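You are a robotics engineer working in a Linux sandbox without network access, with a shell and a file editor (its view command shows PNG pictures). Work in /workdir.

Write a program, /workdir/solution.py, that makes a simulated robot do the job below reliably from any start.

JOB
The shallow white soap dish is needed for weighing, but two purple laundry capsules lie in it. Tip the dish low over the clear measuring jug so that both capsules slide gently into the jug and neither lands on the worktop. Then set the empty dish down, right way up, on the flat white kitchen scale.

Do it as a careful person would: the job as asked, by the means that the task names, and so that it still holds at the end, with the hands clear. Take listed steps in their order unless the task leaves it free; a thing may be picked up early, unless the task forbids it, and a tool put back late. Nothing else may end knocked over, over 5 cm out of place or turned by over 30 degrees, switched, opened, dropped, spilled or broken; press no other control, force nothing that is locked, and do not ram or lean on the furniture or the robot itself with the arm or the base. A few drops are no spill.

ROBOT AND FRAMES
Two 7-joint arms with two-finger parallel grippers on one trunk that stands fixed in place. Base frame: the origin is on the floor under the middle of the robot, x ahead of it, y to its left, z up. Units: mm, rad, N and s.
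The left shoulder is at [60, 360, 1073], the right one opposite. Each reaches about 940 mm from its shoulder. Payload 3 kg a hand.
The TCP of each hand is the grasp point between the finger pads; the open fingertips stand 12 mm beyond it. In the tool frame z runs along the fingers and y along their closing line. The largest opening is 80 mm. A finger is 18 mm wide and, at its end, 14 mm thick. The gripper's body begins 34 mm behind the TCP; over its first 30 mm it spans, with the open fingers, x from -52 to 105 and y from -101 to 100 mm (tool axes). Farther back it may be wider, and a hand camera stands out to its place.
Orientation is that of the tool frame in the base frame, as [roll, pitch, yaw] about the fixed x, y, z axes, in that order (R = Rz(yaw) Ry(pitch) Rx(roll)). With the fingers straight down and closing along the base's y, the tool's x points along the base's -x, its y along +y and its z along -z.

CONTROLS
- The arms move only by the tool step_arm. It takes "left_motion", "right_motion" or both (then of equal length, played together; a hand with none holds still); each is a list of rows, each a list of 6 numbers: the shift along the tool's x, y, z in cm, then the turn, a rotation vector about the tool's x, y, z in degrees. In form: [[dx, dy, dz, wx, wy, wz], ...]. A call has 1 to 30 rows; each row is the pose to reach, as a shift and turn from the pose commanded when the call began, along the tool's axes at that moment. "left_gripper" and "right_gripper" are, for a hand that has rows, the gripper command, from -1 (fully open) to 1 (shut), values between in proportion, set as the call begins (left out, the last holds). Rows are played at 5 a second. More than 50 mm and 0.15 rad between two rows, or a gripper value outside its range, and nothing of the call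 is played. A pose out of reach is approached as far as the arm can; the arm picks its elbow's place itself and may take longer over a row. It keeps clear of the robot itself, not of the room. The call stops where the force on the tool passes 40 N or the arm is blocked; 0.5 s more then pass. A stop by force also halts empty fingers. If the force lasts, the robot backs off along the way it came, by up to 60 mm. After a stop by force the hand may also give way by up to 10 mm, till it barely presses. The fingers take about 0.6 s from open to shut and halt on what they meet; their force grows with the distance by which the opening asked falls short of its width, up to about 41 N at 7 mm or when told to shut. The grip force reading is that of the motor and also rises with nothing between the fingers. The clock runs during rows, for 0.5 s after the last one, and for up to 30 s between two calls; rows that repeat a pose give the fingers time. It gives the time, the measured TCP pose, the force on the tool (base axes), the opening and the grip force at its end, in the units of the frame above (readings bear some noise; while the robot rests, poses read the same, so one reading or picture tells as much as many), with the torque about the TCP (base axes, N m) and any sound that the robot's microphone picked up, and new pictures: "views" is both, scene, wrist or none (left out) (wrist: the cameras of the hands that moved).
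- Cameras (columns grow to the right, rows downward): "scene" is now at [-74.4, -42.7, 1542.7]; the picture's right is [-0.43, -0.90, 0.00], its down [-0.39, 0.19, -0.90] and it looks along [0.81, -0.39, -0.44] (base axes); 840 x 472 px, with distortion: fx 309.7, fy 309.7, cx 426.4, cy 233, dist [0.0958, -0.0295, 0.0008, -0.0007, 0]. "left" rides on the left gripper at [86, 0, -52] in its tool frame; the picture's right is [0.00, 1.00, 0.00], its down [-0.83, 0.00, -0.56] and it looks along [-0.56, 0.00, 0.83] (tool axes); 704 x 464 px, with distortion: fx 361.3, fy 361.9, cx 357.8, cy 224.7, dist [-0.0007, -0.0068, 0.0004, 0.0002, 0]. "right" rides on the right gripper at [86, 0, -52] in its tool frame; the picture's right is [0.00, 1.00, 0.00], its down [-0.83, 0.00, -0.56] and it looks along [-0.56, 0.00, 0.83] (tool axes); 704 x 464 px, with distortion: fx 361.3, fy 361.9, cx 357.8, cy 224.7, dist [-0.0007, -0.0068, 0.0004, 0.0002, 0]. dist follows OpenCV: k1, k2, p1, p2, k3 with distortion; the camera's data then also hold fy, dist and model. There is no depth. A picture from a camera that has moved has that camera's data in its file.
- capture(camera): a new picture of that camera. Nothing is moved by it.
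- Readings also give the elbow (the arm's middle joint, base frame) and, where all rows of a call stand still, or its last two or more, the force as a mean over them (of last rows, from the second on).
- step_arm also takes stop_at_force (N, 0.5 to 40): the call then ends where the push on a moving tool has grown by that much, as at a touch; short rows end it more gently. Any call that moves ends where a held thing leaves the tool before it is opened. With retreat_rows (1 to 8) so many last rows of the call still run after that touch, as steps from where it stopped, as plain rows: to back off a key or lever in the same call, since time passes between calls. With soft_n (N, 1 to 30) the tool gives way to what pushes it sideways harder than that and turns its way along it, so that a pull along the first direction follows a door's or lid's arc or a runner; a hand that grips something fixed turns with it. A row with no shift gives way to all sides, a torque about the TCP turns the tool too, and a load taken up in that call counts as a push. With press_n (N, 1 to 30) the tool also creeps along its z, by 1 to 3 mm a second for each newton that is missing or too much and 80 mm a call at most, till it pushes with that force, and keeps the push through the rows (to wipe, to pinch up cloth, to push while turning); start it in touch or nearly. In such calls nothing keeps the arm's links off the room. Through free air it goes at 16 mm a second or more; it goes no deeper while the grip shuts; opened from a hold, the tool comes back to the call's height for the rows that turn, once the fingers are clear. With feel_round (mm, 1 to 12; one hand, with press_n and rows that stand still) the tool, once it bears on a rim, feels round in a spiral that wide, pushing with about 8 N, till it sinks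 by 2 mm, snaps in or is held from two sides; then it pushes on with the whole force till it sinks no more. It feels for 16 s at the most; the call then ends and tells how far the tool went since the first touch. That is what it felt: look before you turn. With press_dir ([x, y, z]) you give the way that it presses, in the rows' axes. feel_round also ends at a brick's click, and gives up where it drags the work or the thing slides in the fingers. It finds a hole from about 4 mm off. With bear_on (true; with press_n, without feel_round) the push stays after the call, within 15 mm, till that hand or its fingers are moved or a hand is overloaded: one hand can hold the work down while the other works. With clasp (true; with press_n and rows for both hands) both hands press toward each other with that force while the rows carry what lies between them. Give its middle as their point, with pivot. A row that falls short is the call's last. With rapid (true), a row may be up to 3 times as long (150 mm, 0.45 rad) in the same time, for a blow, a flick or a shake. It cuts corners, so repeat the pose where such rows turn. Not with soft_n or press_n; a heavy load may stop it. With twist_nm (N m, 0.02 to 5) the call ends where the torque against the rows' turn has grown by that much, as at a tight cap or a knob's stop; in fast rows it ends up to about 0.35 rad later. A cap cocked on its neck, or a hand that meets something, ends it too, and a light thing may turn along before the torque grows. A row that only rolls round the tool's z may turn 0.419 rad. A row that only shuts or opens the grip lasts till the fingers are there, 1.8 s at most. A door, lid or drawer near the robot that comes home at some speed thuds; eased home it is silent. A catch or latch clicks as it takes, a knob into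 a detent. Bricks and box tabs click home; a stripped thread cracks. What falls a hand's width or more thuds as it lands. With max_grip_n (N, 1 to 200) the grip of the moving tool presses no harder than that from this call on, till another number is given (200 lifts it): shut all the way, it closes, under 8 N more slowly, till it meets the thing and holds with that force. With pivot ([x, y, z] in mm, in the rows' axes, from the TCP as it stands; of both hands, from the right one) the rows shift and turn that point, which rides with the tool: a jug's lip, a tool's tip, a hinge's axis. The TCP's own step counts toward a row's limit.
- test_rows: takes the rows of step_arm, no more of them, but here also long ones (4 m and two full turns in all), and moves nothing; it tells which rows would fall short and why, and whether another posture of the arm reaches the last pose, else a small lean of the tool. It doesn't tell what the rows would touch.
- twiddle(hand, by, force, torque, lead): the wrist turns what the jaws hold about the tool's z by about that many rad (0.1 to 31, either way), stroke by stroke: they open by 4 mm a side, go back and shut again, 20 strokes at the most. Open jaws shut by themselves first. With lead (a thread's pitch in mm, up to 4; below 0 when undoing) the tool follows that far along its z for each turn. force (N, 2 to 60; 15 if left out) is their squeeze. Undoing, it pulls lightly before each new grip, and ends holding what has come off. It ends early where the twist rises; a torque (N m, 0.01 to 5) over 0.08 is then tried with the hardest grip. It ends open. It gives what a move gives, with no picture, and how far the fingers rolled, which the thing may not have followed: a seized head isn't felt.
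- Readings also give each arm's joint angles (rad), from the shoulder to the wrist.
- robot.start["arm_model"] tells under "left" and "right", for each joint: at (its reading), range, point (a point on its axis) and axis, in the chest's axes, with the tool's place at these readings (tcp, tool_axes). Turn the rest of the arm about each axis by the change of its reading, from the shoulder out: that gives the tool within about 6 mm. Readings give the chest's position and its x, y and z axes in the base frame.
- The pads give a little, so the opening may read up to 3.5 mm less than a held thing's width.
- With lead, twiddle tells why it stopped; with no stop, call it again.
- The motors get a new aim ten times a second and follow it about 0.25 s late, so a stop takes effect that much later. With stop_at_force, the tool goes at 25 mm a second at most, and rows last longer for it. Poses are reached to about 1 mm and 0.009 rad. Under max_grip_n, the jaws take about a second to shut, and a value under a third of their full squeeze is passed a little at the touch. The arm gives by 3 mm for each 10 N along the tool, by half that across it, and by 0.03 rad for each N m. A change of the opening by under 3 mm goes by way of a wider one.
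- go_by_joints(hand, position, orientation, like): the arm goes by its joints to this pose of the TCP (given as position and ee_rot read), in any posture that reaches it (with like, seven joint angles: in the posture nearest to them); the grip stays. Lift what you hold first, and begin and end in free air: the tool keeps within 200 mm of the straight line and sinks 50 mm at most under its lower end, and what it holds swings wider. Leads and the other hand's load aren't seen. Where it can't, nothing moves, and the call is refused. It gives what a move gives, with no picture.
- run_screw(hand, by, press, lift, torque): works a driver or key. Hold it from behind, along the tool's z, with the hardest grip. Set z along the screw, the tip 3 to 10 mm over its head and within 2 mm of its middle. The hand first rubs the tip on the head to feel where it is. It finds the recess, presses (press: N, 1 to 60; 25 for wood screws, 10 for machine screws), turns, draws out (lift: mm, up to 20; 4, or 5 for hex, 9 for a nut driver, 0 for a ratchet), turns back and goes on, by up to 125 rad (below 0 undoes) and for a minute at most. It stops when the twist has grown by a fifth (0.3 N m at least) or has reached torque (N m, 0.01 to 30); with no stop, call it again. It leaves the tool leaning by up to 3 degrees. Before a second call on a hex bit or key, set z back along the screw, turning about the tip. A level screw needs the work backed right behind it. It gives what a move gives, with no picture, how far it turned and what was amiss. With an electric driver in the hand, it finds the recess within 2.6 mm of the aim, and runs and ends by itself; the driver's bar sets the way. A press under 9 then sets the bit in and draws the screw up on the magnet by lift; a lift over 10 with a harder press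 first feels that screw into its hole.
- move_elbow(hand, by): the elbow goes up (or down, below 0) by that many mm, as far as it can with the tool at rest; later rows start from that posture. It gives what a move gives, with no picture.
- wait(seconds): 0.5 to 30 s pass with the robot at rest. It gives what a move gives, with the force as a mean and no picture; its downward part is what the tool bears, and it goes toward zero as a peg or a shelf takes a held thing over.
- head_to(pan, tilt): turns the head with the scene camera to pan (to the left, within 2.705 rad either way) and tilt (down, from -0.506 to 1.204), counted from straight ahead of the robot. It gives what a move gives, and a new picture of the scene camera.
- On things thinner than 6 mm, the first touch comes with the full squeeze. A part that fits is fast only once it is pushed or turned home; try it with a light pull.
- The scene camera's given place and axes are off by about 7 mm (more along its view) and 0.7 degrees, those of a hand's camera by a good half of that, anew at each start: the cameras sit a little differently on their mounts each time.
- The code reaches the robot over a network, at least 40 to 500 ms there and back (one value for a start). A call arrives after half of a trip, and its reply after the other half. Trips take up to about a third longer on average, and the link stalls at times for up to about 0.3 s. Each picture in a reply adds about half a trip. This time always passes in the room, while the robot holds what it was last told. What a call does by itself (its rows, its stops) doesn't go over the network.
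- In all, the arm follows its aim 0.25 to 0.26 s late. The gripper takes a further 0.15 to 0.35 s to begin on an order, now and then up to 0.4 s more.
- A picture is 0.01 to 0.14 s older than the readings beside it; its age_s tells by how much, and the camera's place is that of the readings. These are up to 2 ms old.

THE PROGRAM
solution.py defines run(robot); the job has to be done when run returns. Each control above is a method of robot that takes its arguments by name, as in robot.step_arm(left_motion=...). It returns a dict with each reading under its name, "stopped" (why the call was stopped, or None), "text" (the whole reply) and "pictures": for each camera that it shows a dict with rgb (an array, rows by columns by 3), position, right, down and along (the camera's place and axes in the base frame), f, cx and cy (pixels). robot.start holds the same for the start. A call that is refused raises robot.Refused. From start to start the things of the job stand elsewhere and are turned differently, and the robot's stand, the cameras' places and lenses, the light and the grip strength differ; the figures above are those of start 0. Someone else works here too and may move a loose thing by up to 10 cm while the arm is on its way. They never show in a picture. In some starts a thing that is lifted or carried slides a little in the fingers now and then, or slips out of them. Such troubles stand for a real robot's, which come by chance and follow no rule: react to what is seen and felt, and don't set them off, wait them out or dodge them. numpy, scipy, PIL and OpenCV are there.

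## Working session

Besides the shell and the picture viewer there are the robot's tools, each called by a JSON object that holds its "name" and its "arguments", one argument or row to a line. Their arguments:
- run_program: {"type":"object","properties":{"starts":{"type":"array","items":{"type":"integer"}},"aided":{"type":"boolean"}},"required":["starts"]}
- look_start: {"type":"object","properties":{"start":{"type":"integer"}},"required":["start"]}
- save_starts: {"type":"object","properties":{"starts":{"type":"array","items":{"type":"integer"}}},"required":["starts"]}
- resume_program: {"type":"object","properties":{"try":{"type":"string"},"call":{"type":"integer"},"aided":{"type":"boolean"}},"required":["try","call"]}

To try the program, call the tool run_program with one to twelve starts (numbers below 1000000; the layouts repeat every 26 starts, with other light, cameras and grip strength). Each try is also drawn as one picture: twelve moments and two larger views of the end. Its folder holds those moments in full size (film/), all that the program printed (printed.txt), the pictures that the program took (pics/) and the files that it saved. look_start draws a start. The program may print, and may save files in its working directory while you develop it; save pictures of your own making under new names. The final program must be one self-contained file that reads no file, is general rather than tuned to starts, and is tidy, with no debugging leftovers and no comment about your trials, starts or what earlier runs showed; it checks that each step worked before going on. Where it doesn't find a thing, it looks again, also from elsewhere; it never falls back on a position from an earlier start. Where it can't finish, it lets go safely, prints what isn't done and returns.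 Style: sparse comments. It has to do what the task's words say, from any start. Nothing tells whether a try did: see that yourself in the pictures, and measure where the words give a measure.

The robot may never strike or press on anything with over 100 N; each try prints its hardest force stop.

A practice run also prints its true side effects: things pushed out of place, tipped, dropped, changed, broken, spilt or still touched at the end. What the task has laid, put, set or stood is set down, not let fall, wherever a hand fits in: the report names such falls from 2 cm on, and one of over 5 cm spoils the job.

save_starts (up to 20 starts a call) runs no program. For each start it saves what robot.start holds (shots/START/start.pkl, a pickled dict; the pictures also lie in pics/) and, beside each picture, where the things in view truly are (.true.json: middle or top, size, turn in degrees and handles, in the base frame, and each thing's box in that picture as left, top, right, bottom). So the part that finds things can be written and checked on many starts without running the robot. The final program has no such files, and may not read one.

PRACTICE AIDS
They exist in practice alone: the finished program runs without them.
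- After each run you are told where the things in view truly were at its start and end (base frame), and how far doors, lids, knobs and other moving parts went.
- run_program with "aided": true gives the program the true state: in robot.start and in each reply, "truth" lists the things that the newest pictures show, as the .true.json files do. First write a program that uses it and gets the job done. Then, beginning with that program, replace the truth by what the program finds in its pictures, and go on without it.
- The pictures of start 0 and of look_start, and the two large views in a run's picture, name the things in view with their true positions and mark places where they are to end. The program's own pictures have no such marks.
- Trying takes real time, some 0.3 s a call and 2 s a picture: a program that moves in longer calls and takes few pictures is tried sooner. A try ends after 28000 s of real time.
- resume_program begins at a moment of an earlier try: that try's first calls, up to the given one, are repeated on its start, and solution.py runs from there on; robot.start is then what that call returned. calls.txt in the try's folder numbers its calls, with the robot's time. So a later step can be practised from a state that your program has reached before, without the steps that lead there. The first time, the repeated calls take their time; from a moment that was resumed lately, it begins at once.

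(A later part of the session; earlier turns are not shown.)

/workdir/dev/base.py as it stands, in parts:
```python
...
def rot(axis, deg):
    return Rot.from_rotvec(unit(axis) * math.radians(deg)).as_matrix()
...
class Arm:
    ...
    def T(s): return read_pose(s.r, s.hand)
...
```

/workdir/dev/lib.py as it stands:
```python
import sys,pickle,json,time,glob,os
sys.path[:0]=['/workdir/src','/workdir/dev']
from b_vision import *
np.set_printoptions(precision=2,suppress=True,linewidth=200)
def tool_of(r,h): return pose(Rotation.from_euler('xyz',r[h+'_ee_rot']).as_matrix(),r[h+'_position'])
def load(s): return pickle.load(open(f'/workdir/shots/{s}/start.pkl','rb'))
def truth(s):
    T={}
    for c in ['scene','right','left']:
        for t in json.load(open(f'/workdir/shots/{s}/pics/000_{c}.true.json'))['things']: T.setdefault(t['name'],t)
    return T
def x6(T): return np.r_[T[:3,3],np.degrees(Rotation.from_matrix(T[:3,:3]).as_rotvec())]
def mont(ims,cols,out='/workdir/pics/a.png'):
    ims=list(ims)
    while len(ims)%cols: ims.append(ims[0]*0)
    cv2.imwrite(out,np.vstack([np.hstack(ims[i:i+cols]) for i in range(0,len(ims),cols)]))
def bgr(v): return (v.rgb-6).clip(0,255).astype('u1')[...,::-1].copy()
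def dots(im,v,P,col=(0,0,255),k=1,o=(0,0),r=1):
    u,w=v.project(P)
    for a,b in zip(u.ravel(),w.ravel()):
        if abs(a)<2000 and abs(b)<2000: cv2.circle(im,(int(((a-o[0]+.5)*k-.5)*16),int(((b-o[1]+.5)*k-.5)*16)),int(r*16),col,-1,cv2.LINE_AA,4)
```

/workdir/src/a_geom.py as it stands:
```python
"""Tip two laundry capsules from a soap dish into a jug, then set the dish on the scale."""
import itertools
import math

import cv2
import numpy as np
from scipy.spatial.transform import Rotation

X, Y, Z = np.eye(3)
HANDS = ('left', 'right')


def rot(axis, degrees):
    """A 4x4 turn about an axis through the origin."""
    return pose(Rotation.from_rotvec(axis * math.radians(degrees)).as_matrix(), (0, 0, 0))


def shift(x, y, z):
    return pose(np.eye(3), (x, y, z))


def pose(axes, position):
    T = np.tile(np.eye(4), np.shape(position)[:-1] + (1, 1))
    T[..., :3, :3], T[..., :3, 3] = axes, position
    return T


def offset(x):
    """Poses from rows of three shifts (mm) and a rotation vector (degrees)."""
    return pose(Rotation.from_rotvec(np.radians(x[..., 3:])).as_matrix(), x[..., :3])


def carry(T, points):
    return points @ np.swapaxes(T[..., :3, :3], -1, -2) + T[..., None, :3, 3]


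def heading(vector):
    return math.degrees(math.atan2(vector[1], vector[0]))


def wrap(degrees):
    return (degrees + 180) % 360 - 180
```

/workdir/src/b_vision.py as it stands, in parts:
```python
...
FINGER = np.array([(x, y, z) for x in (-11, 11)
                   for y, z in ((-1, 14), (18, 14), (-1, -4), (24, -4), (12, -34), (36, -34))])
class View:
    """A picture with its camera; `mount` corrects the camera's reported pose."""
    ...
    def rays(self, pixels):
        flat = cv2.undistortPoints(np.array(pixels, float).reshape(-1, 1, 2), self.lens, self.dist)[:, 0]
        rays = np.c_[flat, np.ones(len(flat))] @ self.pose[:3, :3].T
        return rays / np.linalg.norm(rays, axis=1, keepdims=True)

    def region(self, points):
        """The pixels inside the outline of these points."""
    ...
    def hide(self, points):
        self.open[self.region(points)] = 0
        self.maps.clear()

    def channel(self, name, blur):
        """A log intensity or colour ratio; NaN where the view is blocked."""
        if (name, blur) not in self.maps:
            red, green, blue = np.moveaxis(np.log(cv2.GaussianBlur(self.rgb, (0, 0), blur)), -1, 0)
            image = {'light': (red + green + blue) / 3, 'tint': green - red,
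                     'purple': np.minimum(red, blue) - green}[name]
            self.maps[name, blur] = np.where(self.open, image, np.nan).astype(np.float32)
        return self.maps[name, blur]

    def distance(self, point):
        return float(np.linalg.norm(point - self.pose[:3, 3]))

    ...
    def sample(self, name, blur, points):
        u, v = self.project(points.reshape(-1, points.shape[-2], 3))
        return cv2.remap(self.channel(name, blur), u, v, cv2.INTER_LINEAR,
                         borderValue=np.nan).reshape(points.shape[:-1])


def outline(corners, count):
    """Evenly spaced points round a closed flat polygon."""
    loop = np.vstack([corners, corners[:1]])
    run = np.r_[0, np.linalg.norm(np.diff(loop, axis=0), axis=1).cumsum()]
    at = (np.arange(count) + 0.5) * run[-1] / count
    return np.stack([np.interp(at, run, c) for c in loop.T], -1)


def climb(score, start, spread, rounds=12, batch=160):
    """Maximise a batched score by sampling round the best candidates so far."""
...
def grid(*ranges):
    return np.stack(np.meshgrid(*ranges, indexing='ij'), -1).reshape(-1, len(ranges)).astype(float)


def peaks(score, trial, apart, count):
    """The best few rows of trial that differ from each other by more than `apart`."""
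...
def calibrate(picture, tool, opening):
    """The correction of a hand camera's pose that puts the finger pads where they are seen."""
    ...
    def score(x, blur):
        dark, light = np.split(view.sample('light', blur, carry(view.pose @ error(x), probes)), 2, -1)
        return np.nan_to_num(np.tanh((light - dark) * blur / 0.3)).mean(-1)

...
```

View /workdir/pics/a.png

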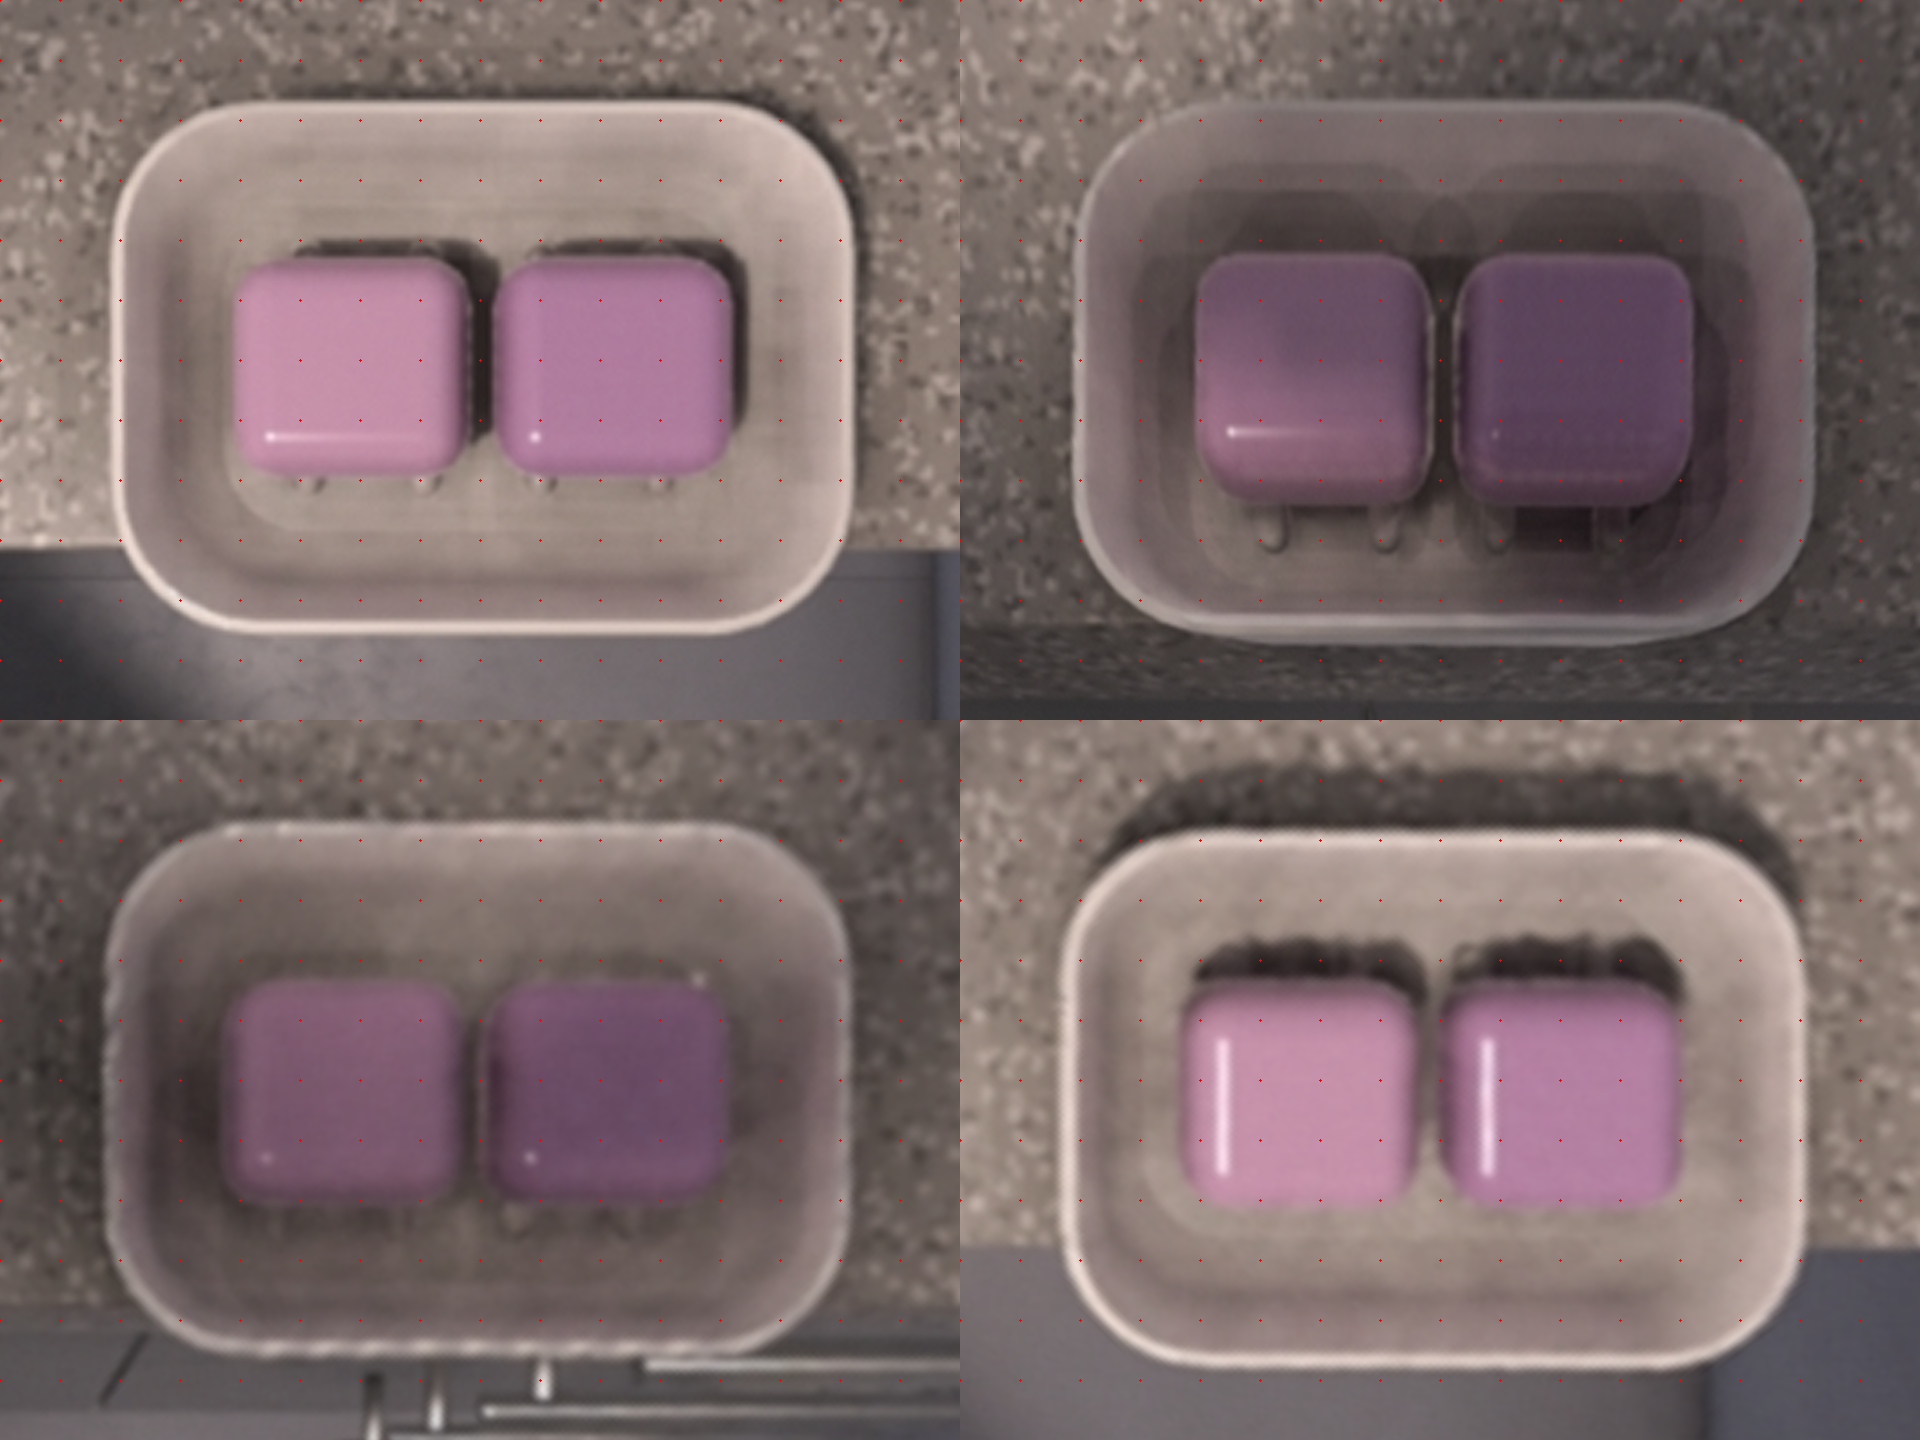

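View /workdir/pics/b.png

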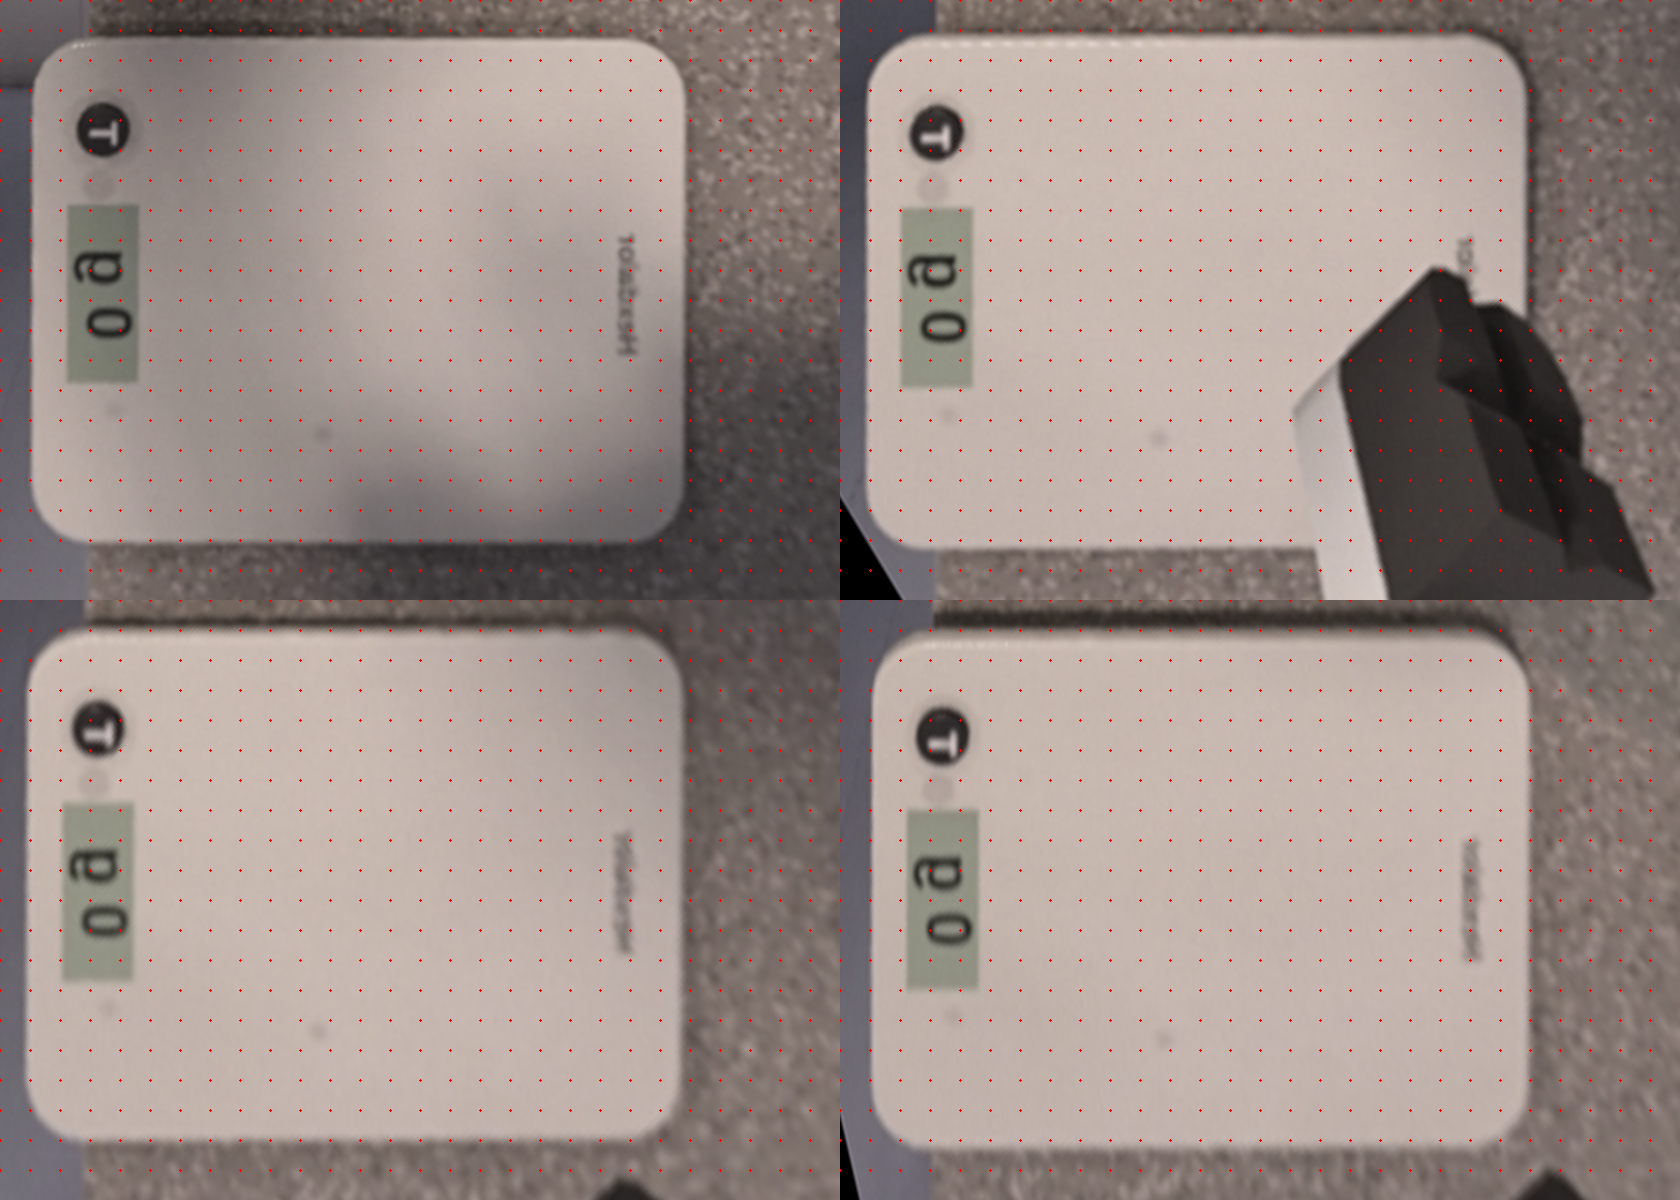

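```bash
cd /workdir; cat > dev/t_pur.py <<'EOF'
from lib import *
for s in range(30):
    st=load(s); T=truth(s); D=np.array(T['soap dish']['centre'])+[0,0,12]; line=f'{s:2d} '
    for c in ['scene','left','right']:
        v=View(st['pictures'][c]); p=v.channel('purple',1.0)
        g=grid(np.arange(-35,36,3),np.arange(-12,13,3),[0]); P=carry(shift(*D)@rot(Z,T['soap dish']['yaw']),g)
        a=v.sample('purple',1.0,P)
        m=v.region(carry(shift(*D),grid([-80,80],[-80,80],[-30,10])))
        o=np.where(m,0,p)
        line+=f' | {c[0]} {np.nan_to_num(np.nanpercentile(a,25)) if np.isfinite(a).any() else -1:5.2f} {np.nanmedian(a) if np.isfinite(a).any() else -1:5.2f} o{o.max():.2f} n{(o>0.1).sum():4d} med{np.median(p):5.2f}'
    print(line)
EOF
python3 dev/t_pur.py
```

```text
 0  | s -0.06  0.01 o0.07 n   0 med-0.04 | l  0.04  0.12 o0.07 n   0 med-0.03 | r  0.14  0.17 o0.06 n   0 med-0.06
 1  | s  0.12  0.14 o0.06 n   0 med-0.05 | l  0.10  0.12 o0.05 n   0 med-0.05 | r  0.15  0.18 o0.09 n   0 med-0.02
 2  | s  0.01  0.10 o0.06 n   0 med-0.04 | l  0.14  0.15 o0.08 n   0 med-0.05 | r  0.15  0.16 o0.05 n   0 med-0.06
 3  | s  0.02  0.04 o0.02 n   0 med-0.14 | l  0.09  0.12 o0.03 n   0 med-0.03 | r  0.08  0.09 o0.05 n   0 med-0.10
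 4  | s -0.09 -0.05 o0.04 n   0 med-0.04 | l  0.15  0.16 o0.03 n   0 med-0.02 | r  0.14  0.19 o0.08 n   0 med-0.04
 5  | s  0.10  0.12 o0.06 n   0 med-0.08 | l  0.07  0.11 o0.05 n   0 med-0.09 | r  0.11  0.13 o0.04 n   0 med-0.09
 6  | s  0.09  0.10 o0.06 n   0 med-0.05 | l  0.01  0.07 o0.07 n   0 med-0.06 | r  0.09  0.10 o0.06 n   0 med-0.08
 7  | s -0.04  0.01 o0.06 n   0 med-0.02 | l  0.13  0.13 o0.05 n   0 med-0.03 | r  0.12  0.14 o0.07 n   0 med-0.07
 8  | s -0.07  0.01 o0.06 n   0 med-0.09 | l  0.11  0.11 o0.04 n   0 med-0.03 | r  0.12  0.13 o0.04 n   0 med-0.05
 9  | s  0.06  0.08 o0.09 n   0 med-0.07 | l -0.01  0.08 o0.06 n   0 med-0.05 | r  0.09  0.11 o0.08 n   0 med-0.10
10  | s -0.05 -0.00 o0.05 n   0 med-0.03 | l  0.13  0.15 o0.04 n   0 med-0.02 | r  0.12  0.13 o0.04 n   0 med-0.05
11  | s  0.14  0.16 o0.08 n   0 med-0.01 | l  0.01  0.12 o0.08 n   0 med-0.01 | r  0.09  0.11 o0.06 n   0 med-0.08
12  | s -0.15 -0.10 o0.03 n   0 med-0.11 | l  0.06  0.06 o0.04 n   0 med-0.08 | r  0.09  0.10 o0.04 n   0 med-0.09
13  | s -0.01  0.07 o0.06 n   0 med-0.03 | l  0.10  0.10 o0.08 n   0 med-0.06 | r  0.10  0.11 o0.06 n   0 med-0.10
14  | s  0.13  0.15 o0.07 n   0 med-0.03 | l  0.04  0.13 o0.07 n   0 med-0.02 | r  0.15  0.19 o0.06 n   0 med-0.04
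15  | s  0.08  0.12 o0.03 n   0 med-0.04 | l  0.08  0.09 o0.06 n   0 med-0.07 | r  0.00  0.01 o0.00 n   0 med-0.19
16  | s  0.07  0.10 o0.05 n   0 med-0.06 | l  0.10  0.11 o0.04 n   0 med-0.06 | r  0.13  0.14 o0.03 n   0 med-0.07
17  | s  0.14  0.15 o0.13 n   4 med-0.02 | l  0.18  0.18 o0.05 n   0 med-0.07 | r  0.15  0.19 o0.06 n   0 med-0.02
18  | s  0.11  0.13 o0.04 n   0 med-0.03 | l  0.10  0.11 o0.05 n   0 med-0.06 | r  0.13  0.16 o0.04 n   0 med-0.06
19  | s  0.07  0.11 o0.06 n   0 med-0.03 | l  0.16  0.17 o0.04 n   0 med-0.04 | r  0.09  0.11 o0.06 n   0 med-0.08
20  | s  0.04  0.11 o0.06 n   0 med-0.04 | l  0.11  0.13 o0.04 n   0 med-0.04 | r  0.15  0.19 o0.03 n   0 med-0.04
21  | s  0.16  0.17 o0.09 n   0 med-0.01 | l  0.16  0.17 o0.06 n   0 med-0.01 | r  0.16  0.20 o0.05 n   0 med-0.02
22  | s  0.09  0.11 o0.05 n   0 med-0.08 | l  0.10  0.11 o0.05 n   0 med-0.06 | r  0.10  0.14 o0.04 n   0 med-0.09
23  | s  0.06  0.12 o0.05 n   0 med-0.03 | l  0.14  0.15 o0.05 n   0 med-0.02 | r  0.09  0.10 o0.05 n   0 med-0.10
24  | s  0.13  0.15 o0.06 n   0 med-0.05 | l  0.12  0.13 o0.06 n   0 med-0.04 | r  0.16  0.19 o0.06 n   0 med-0.05
25  | s  0.01  0.05 o0.07 n   0 med-0.08 | l  0.05  0.06 o0.05 n   0 med-0.07 | r  0.07  0.11 o0.05 n   0 med-0.09
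26  | s  0.11  0.12 o0.06 n   0 med-0.03 | l  0.11  0.12 o0.04 n   0 med-0.02 | r  0.09  0.15 o0.05 n   0 med-0.07
27  | s  0.13  0.15 o0.04 n   0 med-0.02 | l  0.15  0.16 o0.07 n   0 med-0.01 | r  0.12  0.12 o0.06 n   0 med-0.05
28  | s  0.02  0.09 o0.07 n   0 med-0.07 | l  0.17  0.19 o0.06 n   0 med-0.05 | r  0.15  0.17 o0.06 n   0 med-0.09
29  | s  0.13  0.17 o0.03 n   0 med-0.04 | l  0.13  0.14 o0.03 n   0 med-0.03 | r  0.12  0.13 o0.06 n   0 med-0.05
```

```bash
cd /workdir; python3 - <<'EOF'
s=open('src/b_vision.py').read()
s=s.replace("""                     'purple': np.minimum(red, blue) - green}[name]
""","""                     'purple': (red + blue) / 2 - green}[name]
            image = image - np.median(image[::4, ::4])
""")
open('src/b_vision.py','w').write(s)
EOF
sed -i 's/(o>0.1)/(o>0.13)/; s/ med{np.median(p):5.2f}//' dev/t_pur.py; python3 dev/t_pur.py
```

```text
 0  | s  0.03  0.09 o0.10 n   0 | l  0.12  0.20 o0.07 n   0 | r  0.21  0.24 o0.06 n   0
 1  | s  0.20  0.21 o0.07 n   0 | l  0.19  0.21 o0.07 n   0 | r  0.19  0.21 o0.15 n   2
 2  | s  0.09  0.17 o0.15 n   3 | l  0.21  0.22 o0.16 n   3 | r  0.22  0.23 o0.21 n   9
 3  | s  0.19  0.20 o0.09 n   0 | l  0.16  0.20 o0.07 n   0 | r  0.20  0.20 o0.08 n   0
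 4  | s  0.00  0.05 o0.09 n   0 | l  0.19  0.20 o0.05 n   0 | r  0.20  0.24 o0.07 n   0
 5  | s  0.20  0.21 o0.07 n   0 | l  0.19  0.21 o0.07 n   0 | r  0.21  0.22 o0.14 n   1
 6  | s  0.18  0.20 o0.09 n   0 | l  0.12  0.19 o0.07 n   0 | r  0.20  0.20 o0.24 n  13
 7  | s  0.02  0.07 o0.09 n   0 | l  0.20  0.21 o0.06 n   0 | r  0.20  0.22 o0.07 n   0
 8  | s  0.05  0.13 o0.13 n   0 | l  0.19  0.19 o0.06 n   0 | r  0.20  0.20 o0.07 n   0
 9  | s  0.18  0.19 o0.11 n   0 | l  0.10  0.19 o0.06 n   0 | r  0.20  0.22 o0.08 n   0
10  | s  0.02  0.06 o0.10 n   0 | l  0.19  0.21 o0.11 n   0 | r  0.20  0.20 o0.05 n   0
11  | s  0.19  0.20 o0.12 n   0 | l  0.09  0.19 o0.05 n   0 | r  0.19  0.21 o0.26 n  14
12  | s  0.01  0.05 o0.07 n   0 | l  0.17  0.18 o0.07 n   0 | r  0.20  0.20 o0.06 n   0
13  | s  0.07  0.15 o0.07 n   0 | l  0.20  0.21 o0.07 n   0 | r  0.21  0.23 o0.07 n   0
14  | s  0.21  0.22 o0.05 n   0 | l  0.11  0.21 o0.09 n   0 | r  0.22  0.24 o0.06 n   0
15  | s  0.16  0.19 o0.06 n   0 | l  0.19  0.20 o0.06 n   0 | r  0.20  0.21 o0.06 n   0
16  | s  0.16  0.20 o0.09 n   0 | l  0.20  0.21 o0.05 n   0 | r  0.21  0.23 o0.06 n   0
17  | s  0.18  0.19 o0.12 n   0 | l  0.19  0.19 o0.06 n   0 | r  0.20  0.22 o0.06 n   0
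18  | s  0.18  0.20 o0.09 n   0 | l  0.20  0.21 o0.06 n   0 | r  0.21  0.24 o0.25 n  13
19  | s  0.15  0.18 o0.07 n   0 | l  0.18  0.19 o0.09 n   0 | r  0.20  0.20 o0.07 n   0
20  | s  0.12  0.19 o0.05 n   0 | l  0.19  0.22 o0.09 n   0 | r  0.20  0.23 o0.07 n   0
21  | s  0.19  0.19 o0.16 n   2 | l  0.19  0.19 o0.06 n   0 | r  0.20  0.22 o0.06 n   0
22  | s  0.21  0.22 o0.18 n   7 | l  0.20  0.21 o0.05 n   0 | r  0.22  0.24 o0.08 n   0
23  | s  0.13  0.19 o0.07 n   0 | l  0.20  0.20 o0.07 n   0 | r  0.21  0.22 o0.06 n   0
24  | s  0.21  0.22 o0.16 n   4 | l  0.20  0.22 o0.05 n   0 | r  0.21  0.24 o0.29 n  17
25  | s  0.16  0.18 o0.09 n   0 | l  0.19  0.19 o0.08 n   0 | r  0.20  0.23 o0.18 n   6
26  | s  0.18  0.19 o0.12 n   0 | l  0.19  0.19 o0.06 n   0 | r  0.20  0.24 o0.07 n   0
27  | s  0.19  0.21 o0.09 n   0 | l  0.19  0.19 o0.07 n   0 | r  0.19  0.20 o0.05 n   0
28  | s  0.10  0.16 o0.11 n   0 | l  0.20  0.21 o0.08 n   0 | r  0.22  0.23 o0.13 n   0
29  | s  0.19  0.21 o0.10 n   0 | l  0.19  0.19 o0.08 n   0 | r  0.20  0.20 o0.06 n   0
```

```bash
cd /workdir; cat > src/c_things.py <<'EOF'
from b_vision import *
# ---------------------------------------------------------------- finding the things

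# Dish frame: origin under its middle, x across it, y along it.
DISH_X, DISH_Y, DISH_Z, DISH_CORNER, RIM_BAND = 44.3, 61.8, 24.0, 25.0, 2.3
# Scale frame: origin on the middle of its pan, x away from the display.
SCALE_FRONT, SCALE_BACK, SCALE_Y, SCALE_Z = -130.0, 89.0, 85.0, 18.0
JUG_FOOT, JUG_RIM, JUG_Z, JUG_HANDLE = 47.0, 59.0, 145.0, 97.0
PURPLE = 0.13
RUN = 4


def rounded(half_x, half_y, radius, runs, centre=(0, 0, 0)):
    """Points and outward normals round a rounded rectangle, in runs of RUN points."""
    turn = np.radians(np.arange(2.5, 360, 5))
    out = np.c_[np.cos(turn), np.sin(turn), 0 * turn]
    points = outline(np.sign(out) * (half_x - radius, half_y - radius, 0) + radius * out, runs * RUN)
    normals = np.cross(np.roll(points, -1, 0) - np.roll(points, 1, 0), Z)
    return points + centre, normals / np.linalg.norm(normals, axis=1, keepdims=True)


def contrast(view, name, points, normals, mm, near):
    """How much higher a channel is inside an edge than outside it, per run; 0 where unseen."""
    blur = view.blur(near, mm)
    gap = 1.3 * blur * view.distance(near) / view.lens[0, 0] * normals
    step = view.sample(name, blur, points - gap) - view.sample(name, blur, points + gap)
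    return np.nan_to_num(step).reshape(len(points), -1, RUN).mean(-1)


def edge_contrast(view, poses, edge, mm, near):
    normals = edge[1] @ np.swapaxes(poses[:, :3, :3], 1, 2)
    return contrast(view, 'light', carry(poses, edge[0]), normals, mm, near)


def standing(x):
    """Upright poses from rows of x, y, z and yaw."""
    return offset(np.c_[x[:, :3], np.zeros((len(x), 2)), x[:, 3]])


def dish_score(views, poses, mm, near, runs=28):
    outer = rounded(DISH_X, DISH_Y, DISH_CORNER, runs, DISH_Z * Z)
    inner = rounded(DISH_X - RIM_BAND, DISH_Y - RIM_BAND, DISH_CORNER - RIM_BAND, runs, DISH_Z * Z)
    total = 0
    for view in views:
        step = edge_contrast(view, poses, outer, mm, near)
        total += np.arcsinh(np.maximum(step, -0.5 * step) / 0.04).mean(-1)
        if mm < 1.5:
            total += np.arcsinh(-edge_contrast(view, poses, inner, mm, near) / 0.03).mean(-1) * 0.7
    return total / len(views)


def scale_score(views, poses, mm, near, runs=24, marks=True):
    body = rounded((SCALE_BACK - SCALE_FRONT) / 2, SCALE_Y, 19, runs, X * (SCALE_FRONT + SCALE_BACK) / 2)
    total = 0
    for view in views:
        total += np.tanh(edge_contrast(view, poses, body, mm, near) / 0.25).mean(-1)
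        if marks:
            for mark in rounded(9, 9, 9, 3, (-106, -56, 0)), rounded(12, 30, 1, 6, (-106, -1.5, 0)):
                total -= 0.25 * np.tanh(edge_contrast(view, poses, mark, mm, near) / 0.25).mean(-1)
    return total / len(views)


def jug_score(views, feet, mm, near):
    """The clear jug tints what lies behind it green: score that step along its outline."""
    along = np.linspace(-1, 1, 5 * RUN)
    levels = np.r_[0 * along, 0 * along + 1, 0 * along + 1, 0.5 + 0.45 * along, 0.5 + 0.45 * along]
    total = 0
    for view in views:
        east, north, height = (view.pose[:3, 3] - feet).T[..., None]
        flare = JUG_FOOT + (JUG_RIM - JUG_FOOT) * height / JUG_Z
        side = np.arccos(np.minimum(flare / np.hypot(east, north), 0.9))
        turn = np.arctan2(north, east) + np.hstack(
            [side * along, math.pi + (math.pi - side) * along, side * along, side + 0 * along, 0 * along - side])
        normals = np.stack([np.cos(turn), np.sin(turn), 0 * turn], -1)
        points = feet[:, None] + normals * (JUG_FOOT + (JUG_RIM - JUG_FOOT) * levels)[:, None]
        points[..., 2] += JUG_Z * levels
        step = contrast(view, 'tint', points, normals, mm, near)
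        step[:, 10:15] *= -1
        total += (np.tanh(step / 0.015) / (1 + (step / 0.1) ** 2)).mean(-1)
    return total / len(views)


def purple_blobs(view):
    """Pixel centre and area of each purple patch, the largest first."""
    mask = (view.channel('purple', 1.0) > PURPLE).astype(np.uint8)
    count, labels = cv2.connectedComponents(cv2.dilate(mask, np.ones((7, 7), np.uint8)))
    blobs = [np.argwhere((labels == i) & (mask > 0))[:, ::-1] for i in range(1, count)]
    return sorted([(b.mean(0), len(b)) for b in blobs if len(b) >= 25], key=lambda b: -b[1])


def find_capsules(views):
    """Where two cameras' sight lines to a purple patch of the right size meet, or None."""
    lines = [(view, view.rays([centre])[0], area) for view in views for centre, area in purple_blobs(view)[:3]]
    best, most = None, 0
    for (a, ray_a, area_a), (b, ray_b, area_b) in itertools.combinations(lines, 2):
        if a is b or abs(ray_a @ ray_b) > 0.98:
            continue
        s, t = np.linalg.lstsq(np.c_[ray_a, -ray_b], b.pose[:3, 3] - a.pose[:3, 3], rcond=None)[0]
        p, q = a.pose[:3, 3] + s * ray_a, b.pose[:3, 3] + t * ray_b
        sizes = area_a * (s / a.lens[0, 0]) ** 2, area_b * (t / b.lens[0, 0]) ** 2
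        weight = min(area_a, area_b)
        if min(s, t) > 80 and np.linalg.norm(p - q) < 35 and 300 < min(sizes) and max(sizes) < 9000 and weight > most:
            best, most = (p + q) / 2, weight
    return best


def find_dish(views, near, reach, rise):
    """The upright dish within `reach` of a point and `rise` of its height: pose and score."""
    steps = np.arange(-reach, reach + 1, 5)
    trial = grid(steps, steps, np.arange(-rise, rise + 1, 9), np.arange(0, 180, 9)) + np.r_[near, 0]
    fits = []
    for x in peaks(lambda x: dish_score(views, standing(x), 3, near, 12), trial, (10, 10, 10, 15), 5):
        x = climb(lambda x: dish_score(views, standing(x), 1.4, near), x, (3, 3, 4, 4), 6)[0]
        fits.append(climb(lambda x: dish_score(views, standing(x), 0.5, near), x, (1, 1, 2, 1), 8))
    x, quality = max(fits, key=lambda fit: fit[1])
    return standing(x[None])[0], quality


def find_scale(views, near, reach):
    """The scale within `reach` of a point at the height of its top: pose and score."""
    steps = np.arange(-reach, reach + 1, 14)
    trial = grid(steps, steps, [0], np.arange(0, 180, 9)) + np.r_[near, 0]
    middle = shift(-(SCALE_FRONT + SCALE_BACK) / 2, 0, 0)
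    fits = []
    for x in peaks(lambda x: scale_score(views, standing(x) @ middle, 7, near, 10, False), trial, (30, 30, 1, 20), 4):
        x = climb(lambda x: scale_score(views, standing(x) @ middle, 4, near, 24, False), x, (7, 7, 3, 5), 6)[0]
        for turn in 0, 180:
            fits.append(climb(lambda x: scale_score(views, standing(x) @ middle, 1.5, near),
                              x + (0, 0, 0, turn), (2, 2, 2, 1), 6))
    x, quality = max(fits, key=lambda fit: fit[1])
    return standing(x[None])[0] @ middle, quality


def find_jug(views, near, reach):
    """The middle of the jug's foot within `reach` of a point on the worktop, and its score."""
    steps = np.arange(-reach, reach + 1, 6)
    fits = [climb(lambda x: jug_score(views, x, 2, near), x, (4, 4, 0), 5, 80)
            for x in peaks(lambda x: jug_score(views, x, 4, near), grid(steps, steps, [0]) + near, 30, 4)]
    fits.sort(key=lambda fit: -fit[1])
    return fits[0][0], fits[0][1], fits[1][1]
EOF
sed -i 's/^from b_vision import/from c_things import/' dev/lib.py
cat >> dev/lib.py <<'EOF'
def hand_view(pic,M,tool,w):
    v=View(pic,M)
    for sd in (-1,1): v.hide(carry(tool,(FINGER+Y*w/2)*(1,sd,1)))
    return v
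def start_views(st):
    out={}
    for h in HANDS:
        M,q=calibrate(st['pictures'][h],tool_of(st,h),st[h+'_grip_width']); out[h]=hand_view(st['pictures'][h],M,tool_of(st,h),st[h+'_grip_width'])
    out['scene']=View(st['pictures']['scene']); return out
def jug_true(T):
    j=T['measuring jug']; p=np.array(j['centre'])-10*rot(Z,j['yaw'])[:3,0]; p[2]=910; return p
EOF
cat > dev/t_start.py <<'EOF'
from lib import *
for s in map(int,sys.argv[1:]) if len(sys.argv)>1 else range(30):
    st=load(s); T=truth(s); V=start_views(st); vs=list(V.values()); t=time.time()
    c=find_capsules(vs); D=np.array(T['soap dish']['centre'])-[0,0,12]
    d,q=find_dish(vs[:2],c-22*Z,25,9); t1=time.time()
    z=d[2,3]
    S,qs=find_scale(vs,d[:3,3]+SCALE_Z*Z,400); t2=time.time()
    J,qj,q2=find_jug(vs,d[:3,3],400)
    print(s,'cap',(c-D).round(),'dish',(d[:3,3]-D).round(1),round(wrap(2*(heading(d[:,1])-T['soap dish']['yaw']))/2,1),round(q,2),'| scale',(S[:3,3]-T['kitchen scale pan']['top']).round(),round(wrap(heading(S[:,0])-T['soap dish']['yaw']+90)),round(qs,2),'| jug',(J-jug_true(T))[:2].round(),round(qj,2),round(q2,2),'t %.1f %.1f %.1f'%(t1-t,t2-t1,time.time()-t2),flush=True)
EOF
python3 dev/t_start.py $(seq 0 14) > /tmp/o1 & python3 dev/t_start.py $(seq 15 29) > /tmp/o2; wait; cat /tmp/o1 /tmp/o2
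```

```text
0 cap [ 6. -3. 12.] dish [  8.3  -1.9 -11.7] -0.4 3.02 | scale [ 9. -5. -5.] -1 0.53 | jug [ 5. -9.] 0.28 0.26 t 0.4 0.9 0.6
1 cap [-8. -1. 28.] dish [-3.2  2.  -4.1] -0.0 2.11 | scale [-9. -4.  7.] 0 0.64 | jug [-7. -2.] 0.35 0.22 t 0.4 0.9 0.6
2 cap [-3.  1. 19.] dish [-2.7  0.2 -2.2] 0.2 3.87 | scale [-1.  1. -3.] -1 0.83 | jug [-2. -2.] 0.38 0.19 t 0.4 1.0 0.6
3 cap [-6. -1. 20.] dish [-3.5  1.6 -1.4] 0.1 2.74 | scale [-7. -4.  1.] -1 0.69 | jug [-5. -0.] 0.37 0.21 t 0.4 1.0 0.6
4 cap [-3. -1. 17.] dish [-3.  -0.4 -1.5] -0.1 2.47 | scale [-1. -2. -3.] -1 0.79 | jug [-4.  3.] 0.46 0.22 t 0.4 1.0 0.6
5 cap [-1. -1. 24.] dish [ 0.7  0.4 -0. ] -0.0 2.95 | scale [ 1. -3.  5.] 0 1.15 | jug [0. 4.] 0.47 0.19 t 0.4 0.9 0.6
6 cap [-3.  2. 19.] dish [-3.3  1.8 -0.5] 0.2 3.22 | scale [-5. -0.  2.] 0 0.99 | jug [-2.  6.] 0.59 0.15 t 0.4 0.9 0.6
7 cap [-3. -0. 19.] dish [-3.3  0.2  0.4] -0.2 3.04 | scale [-2. -1. -0.] -1 0.76 | jug [-8. -1.] 0.43 0.22 t 0.4 1.0 0.6
8 cap [-3.  2. 22.] dish [ 0.5  4.1 -1.2] 0.2 2.48 | scale [-2.  1. -2.] 0 0.74 | jug [1. 5.] 0.41 0.19 t 0.4 1.0 0.6
9 cap [ 1.  1. 12.] dish [ 0.6  1.2 -7. ] 0.1 2.92 | scale [ 3. -0. -7.] -1 0.98 | jug [1. 4.] 0.44 0.19 t 0.4 0.9 0.5
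10 cap [-3.  0. 21.] dish [-2.7  0.8  1.3] -0.4 2.92 | scale [-2. -3.  2.] -1 0.72 | jug [-5. -4.] 0.41 0.2 t 0.4 0.9 0.5
11 cap [ 3. -0. 14.] dish [ 2.9  0.2 -6.2] 0.0 3.03 | scale [ 5. -1. -4.] 0 0.9 | jug [ 1. -5.] 0.5 0.22 t 0.4 0.9 0.5
12 cap [ 4.  0. 13.] dish [  4.4   2.2 -11.2] -0.2 2.49 | scale [ 7. -0. -8.] -1 0.7 | jug [1. 3.] 0.41 0.18 t 0.4 0.9 0.5
13 cap [-5. -2. 24.] dish [-1.2 -0.  -0.4] -0.4 2.6 | scale [-4. -4.  3.] 0 0.71 | jug [-5. -7.] 0.4 0.22 t 0.4 0.9 0.6
14 cap [-5. -1. 20.] dish [ -2.8  -5.7 -12.7] 0.4 2.76 | scale [-6. -6.  6.] -1 0.93 | jug [-5. -4.] 0.34 0.26 t 0.4 0.9 0.6
15 cap [ 0. -3. 21.] dish [  4.5   0.9 -11.8] -0.1 2.73 | scale [ 4. -2. -4.] -1 0.95 | jug [-0. -5.] 0.45 0.25 t 0.4 0.9 0.6
16 cap [ 1. -2. 15.] dish [ 1.3 -0.8 -5.7] -0.1 3.3 | scale [ 4. -1. -5.] 0 1.13 | jug [ 4. -4.] 0.43 0.24 t 0.4 0.9 0.5
17 cap [-1.  0. 18.] dish [ -1.4   3.  -10.1] 0.2 2.86 | scale [1. 2. 4.] 1 0.94 | jug [ 7. -1.] 0.44 0.25 t 0.4 0.9 0.6
18 cap [-1.  0. 23.] dish [-0.   0.8  2.3] 0.1 2.59 | scale [-1. -0.  3.] -1 0.74 | jug [-2.  4.] 0.33 0.2 t 0.4 1.0 0.6
19 cap [-2.  1. 20.] dish [-2.2  1.5 -0.1] -0.0 3.18 | scale [-4. -1. 11.] 1 0.65 | jug [-5. -3.] 0.55 0.2 t 0.4 1.0 0.6
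20 cap [ 0. -1. 21.] dish [  3.8   3.7 -10.4] 0.2 2.65 | scale [ 1. -2.  2.] -1 0.7 | jug [  5. -10.] 0.35 0.21 t 0.4 0.9 0.6
21 cap [-2. -3. 21.] dish [-2.1 -5.3 -5.5] -0.2 2.76 | scale [-4. -8. 10.] -1 0.72 | jug [-4. -4.] 0.31 0.21 t 0.4 1.0 0.6
22 cap [-0. -2. 22.] dish [ 2.8 -3.5 -2.2] -0.3 2.77 | scale [ 2. -5.  0.] 0 1.07 | jug [-4. -4.] 0.44 0.21 t 0.4 1.0 0.6
23 cap [ 1.  1. 21.] dish [ 1.6  2.7 -5.2] -0.1 2.68 | scale [ 4.  3. -2.] 0 0.71 | jug [ 1. -2.] 0.29 0.19 t 0.4 1.0 0.6
24 cap [-2. -4. 19.] dish [ 1.1 -2.6 -4.4] -0.2 3.17 | scale [-1. -7. -1.] -1 1.02 | jug [ 2. -9.] 0.42 0.17 t 0.4 1.0 0.6
25 cap [ 0. -2. 15.] dish [  2.5   2.1 -17.8] -0.1 2.28 | scale [-1.  0. 10.] 0 0.62 | jug [ 1. -6.] 0.45 0.44 t 0.4 0.9 0.5
26 cap [-3. -1. 20.] dish [-2.8  0.  -0.8] 0.1 2.98 | scale [-2. -2.  1.] -1 0.89 | jug [-5. -3.] 0.4 0.24 t 0.4 0.9 0.6
27 cap [-5.  1. 24.] dish [-4.3  1.4  4. ] -0.1 2.74 | scale [-7. -4.  7.] -1 1.09 | jug [-9. -3.] 0.55 0.23 t 0.4 0.9 0.5
28 cap [-4. -0. 19.] dish [-1.4 -2.  -1.7] 0.0 2.63 | scale [-1. -1. -5.] 0 0.72 | jug [-5. -7.] 0.39 0.17 t 0.4 0.9 0.5
29 cap [ 0. -2. 14.] dish [ 0.1 -3.5 -9.9] -0.2 2.72 | scale [-0. -7.  1.] -1 0.96 | jug [-2. -7.] 0.43 0.18 t 0.4 0.9 0.5
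```

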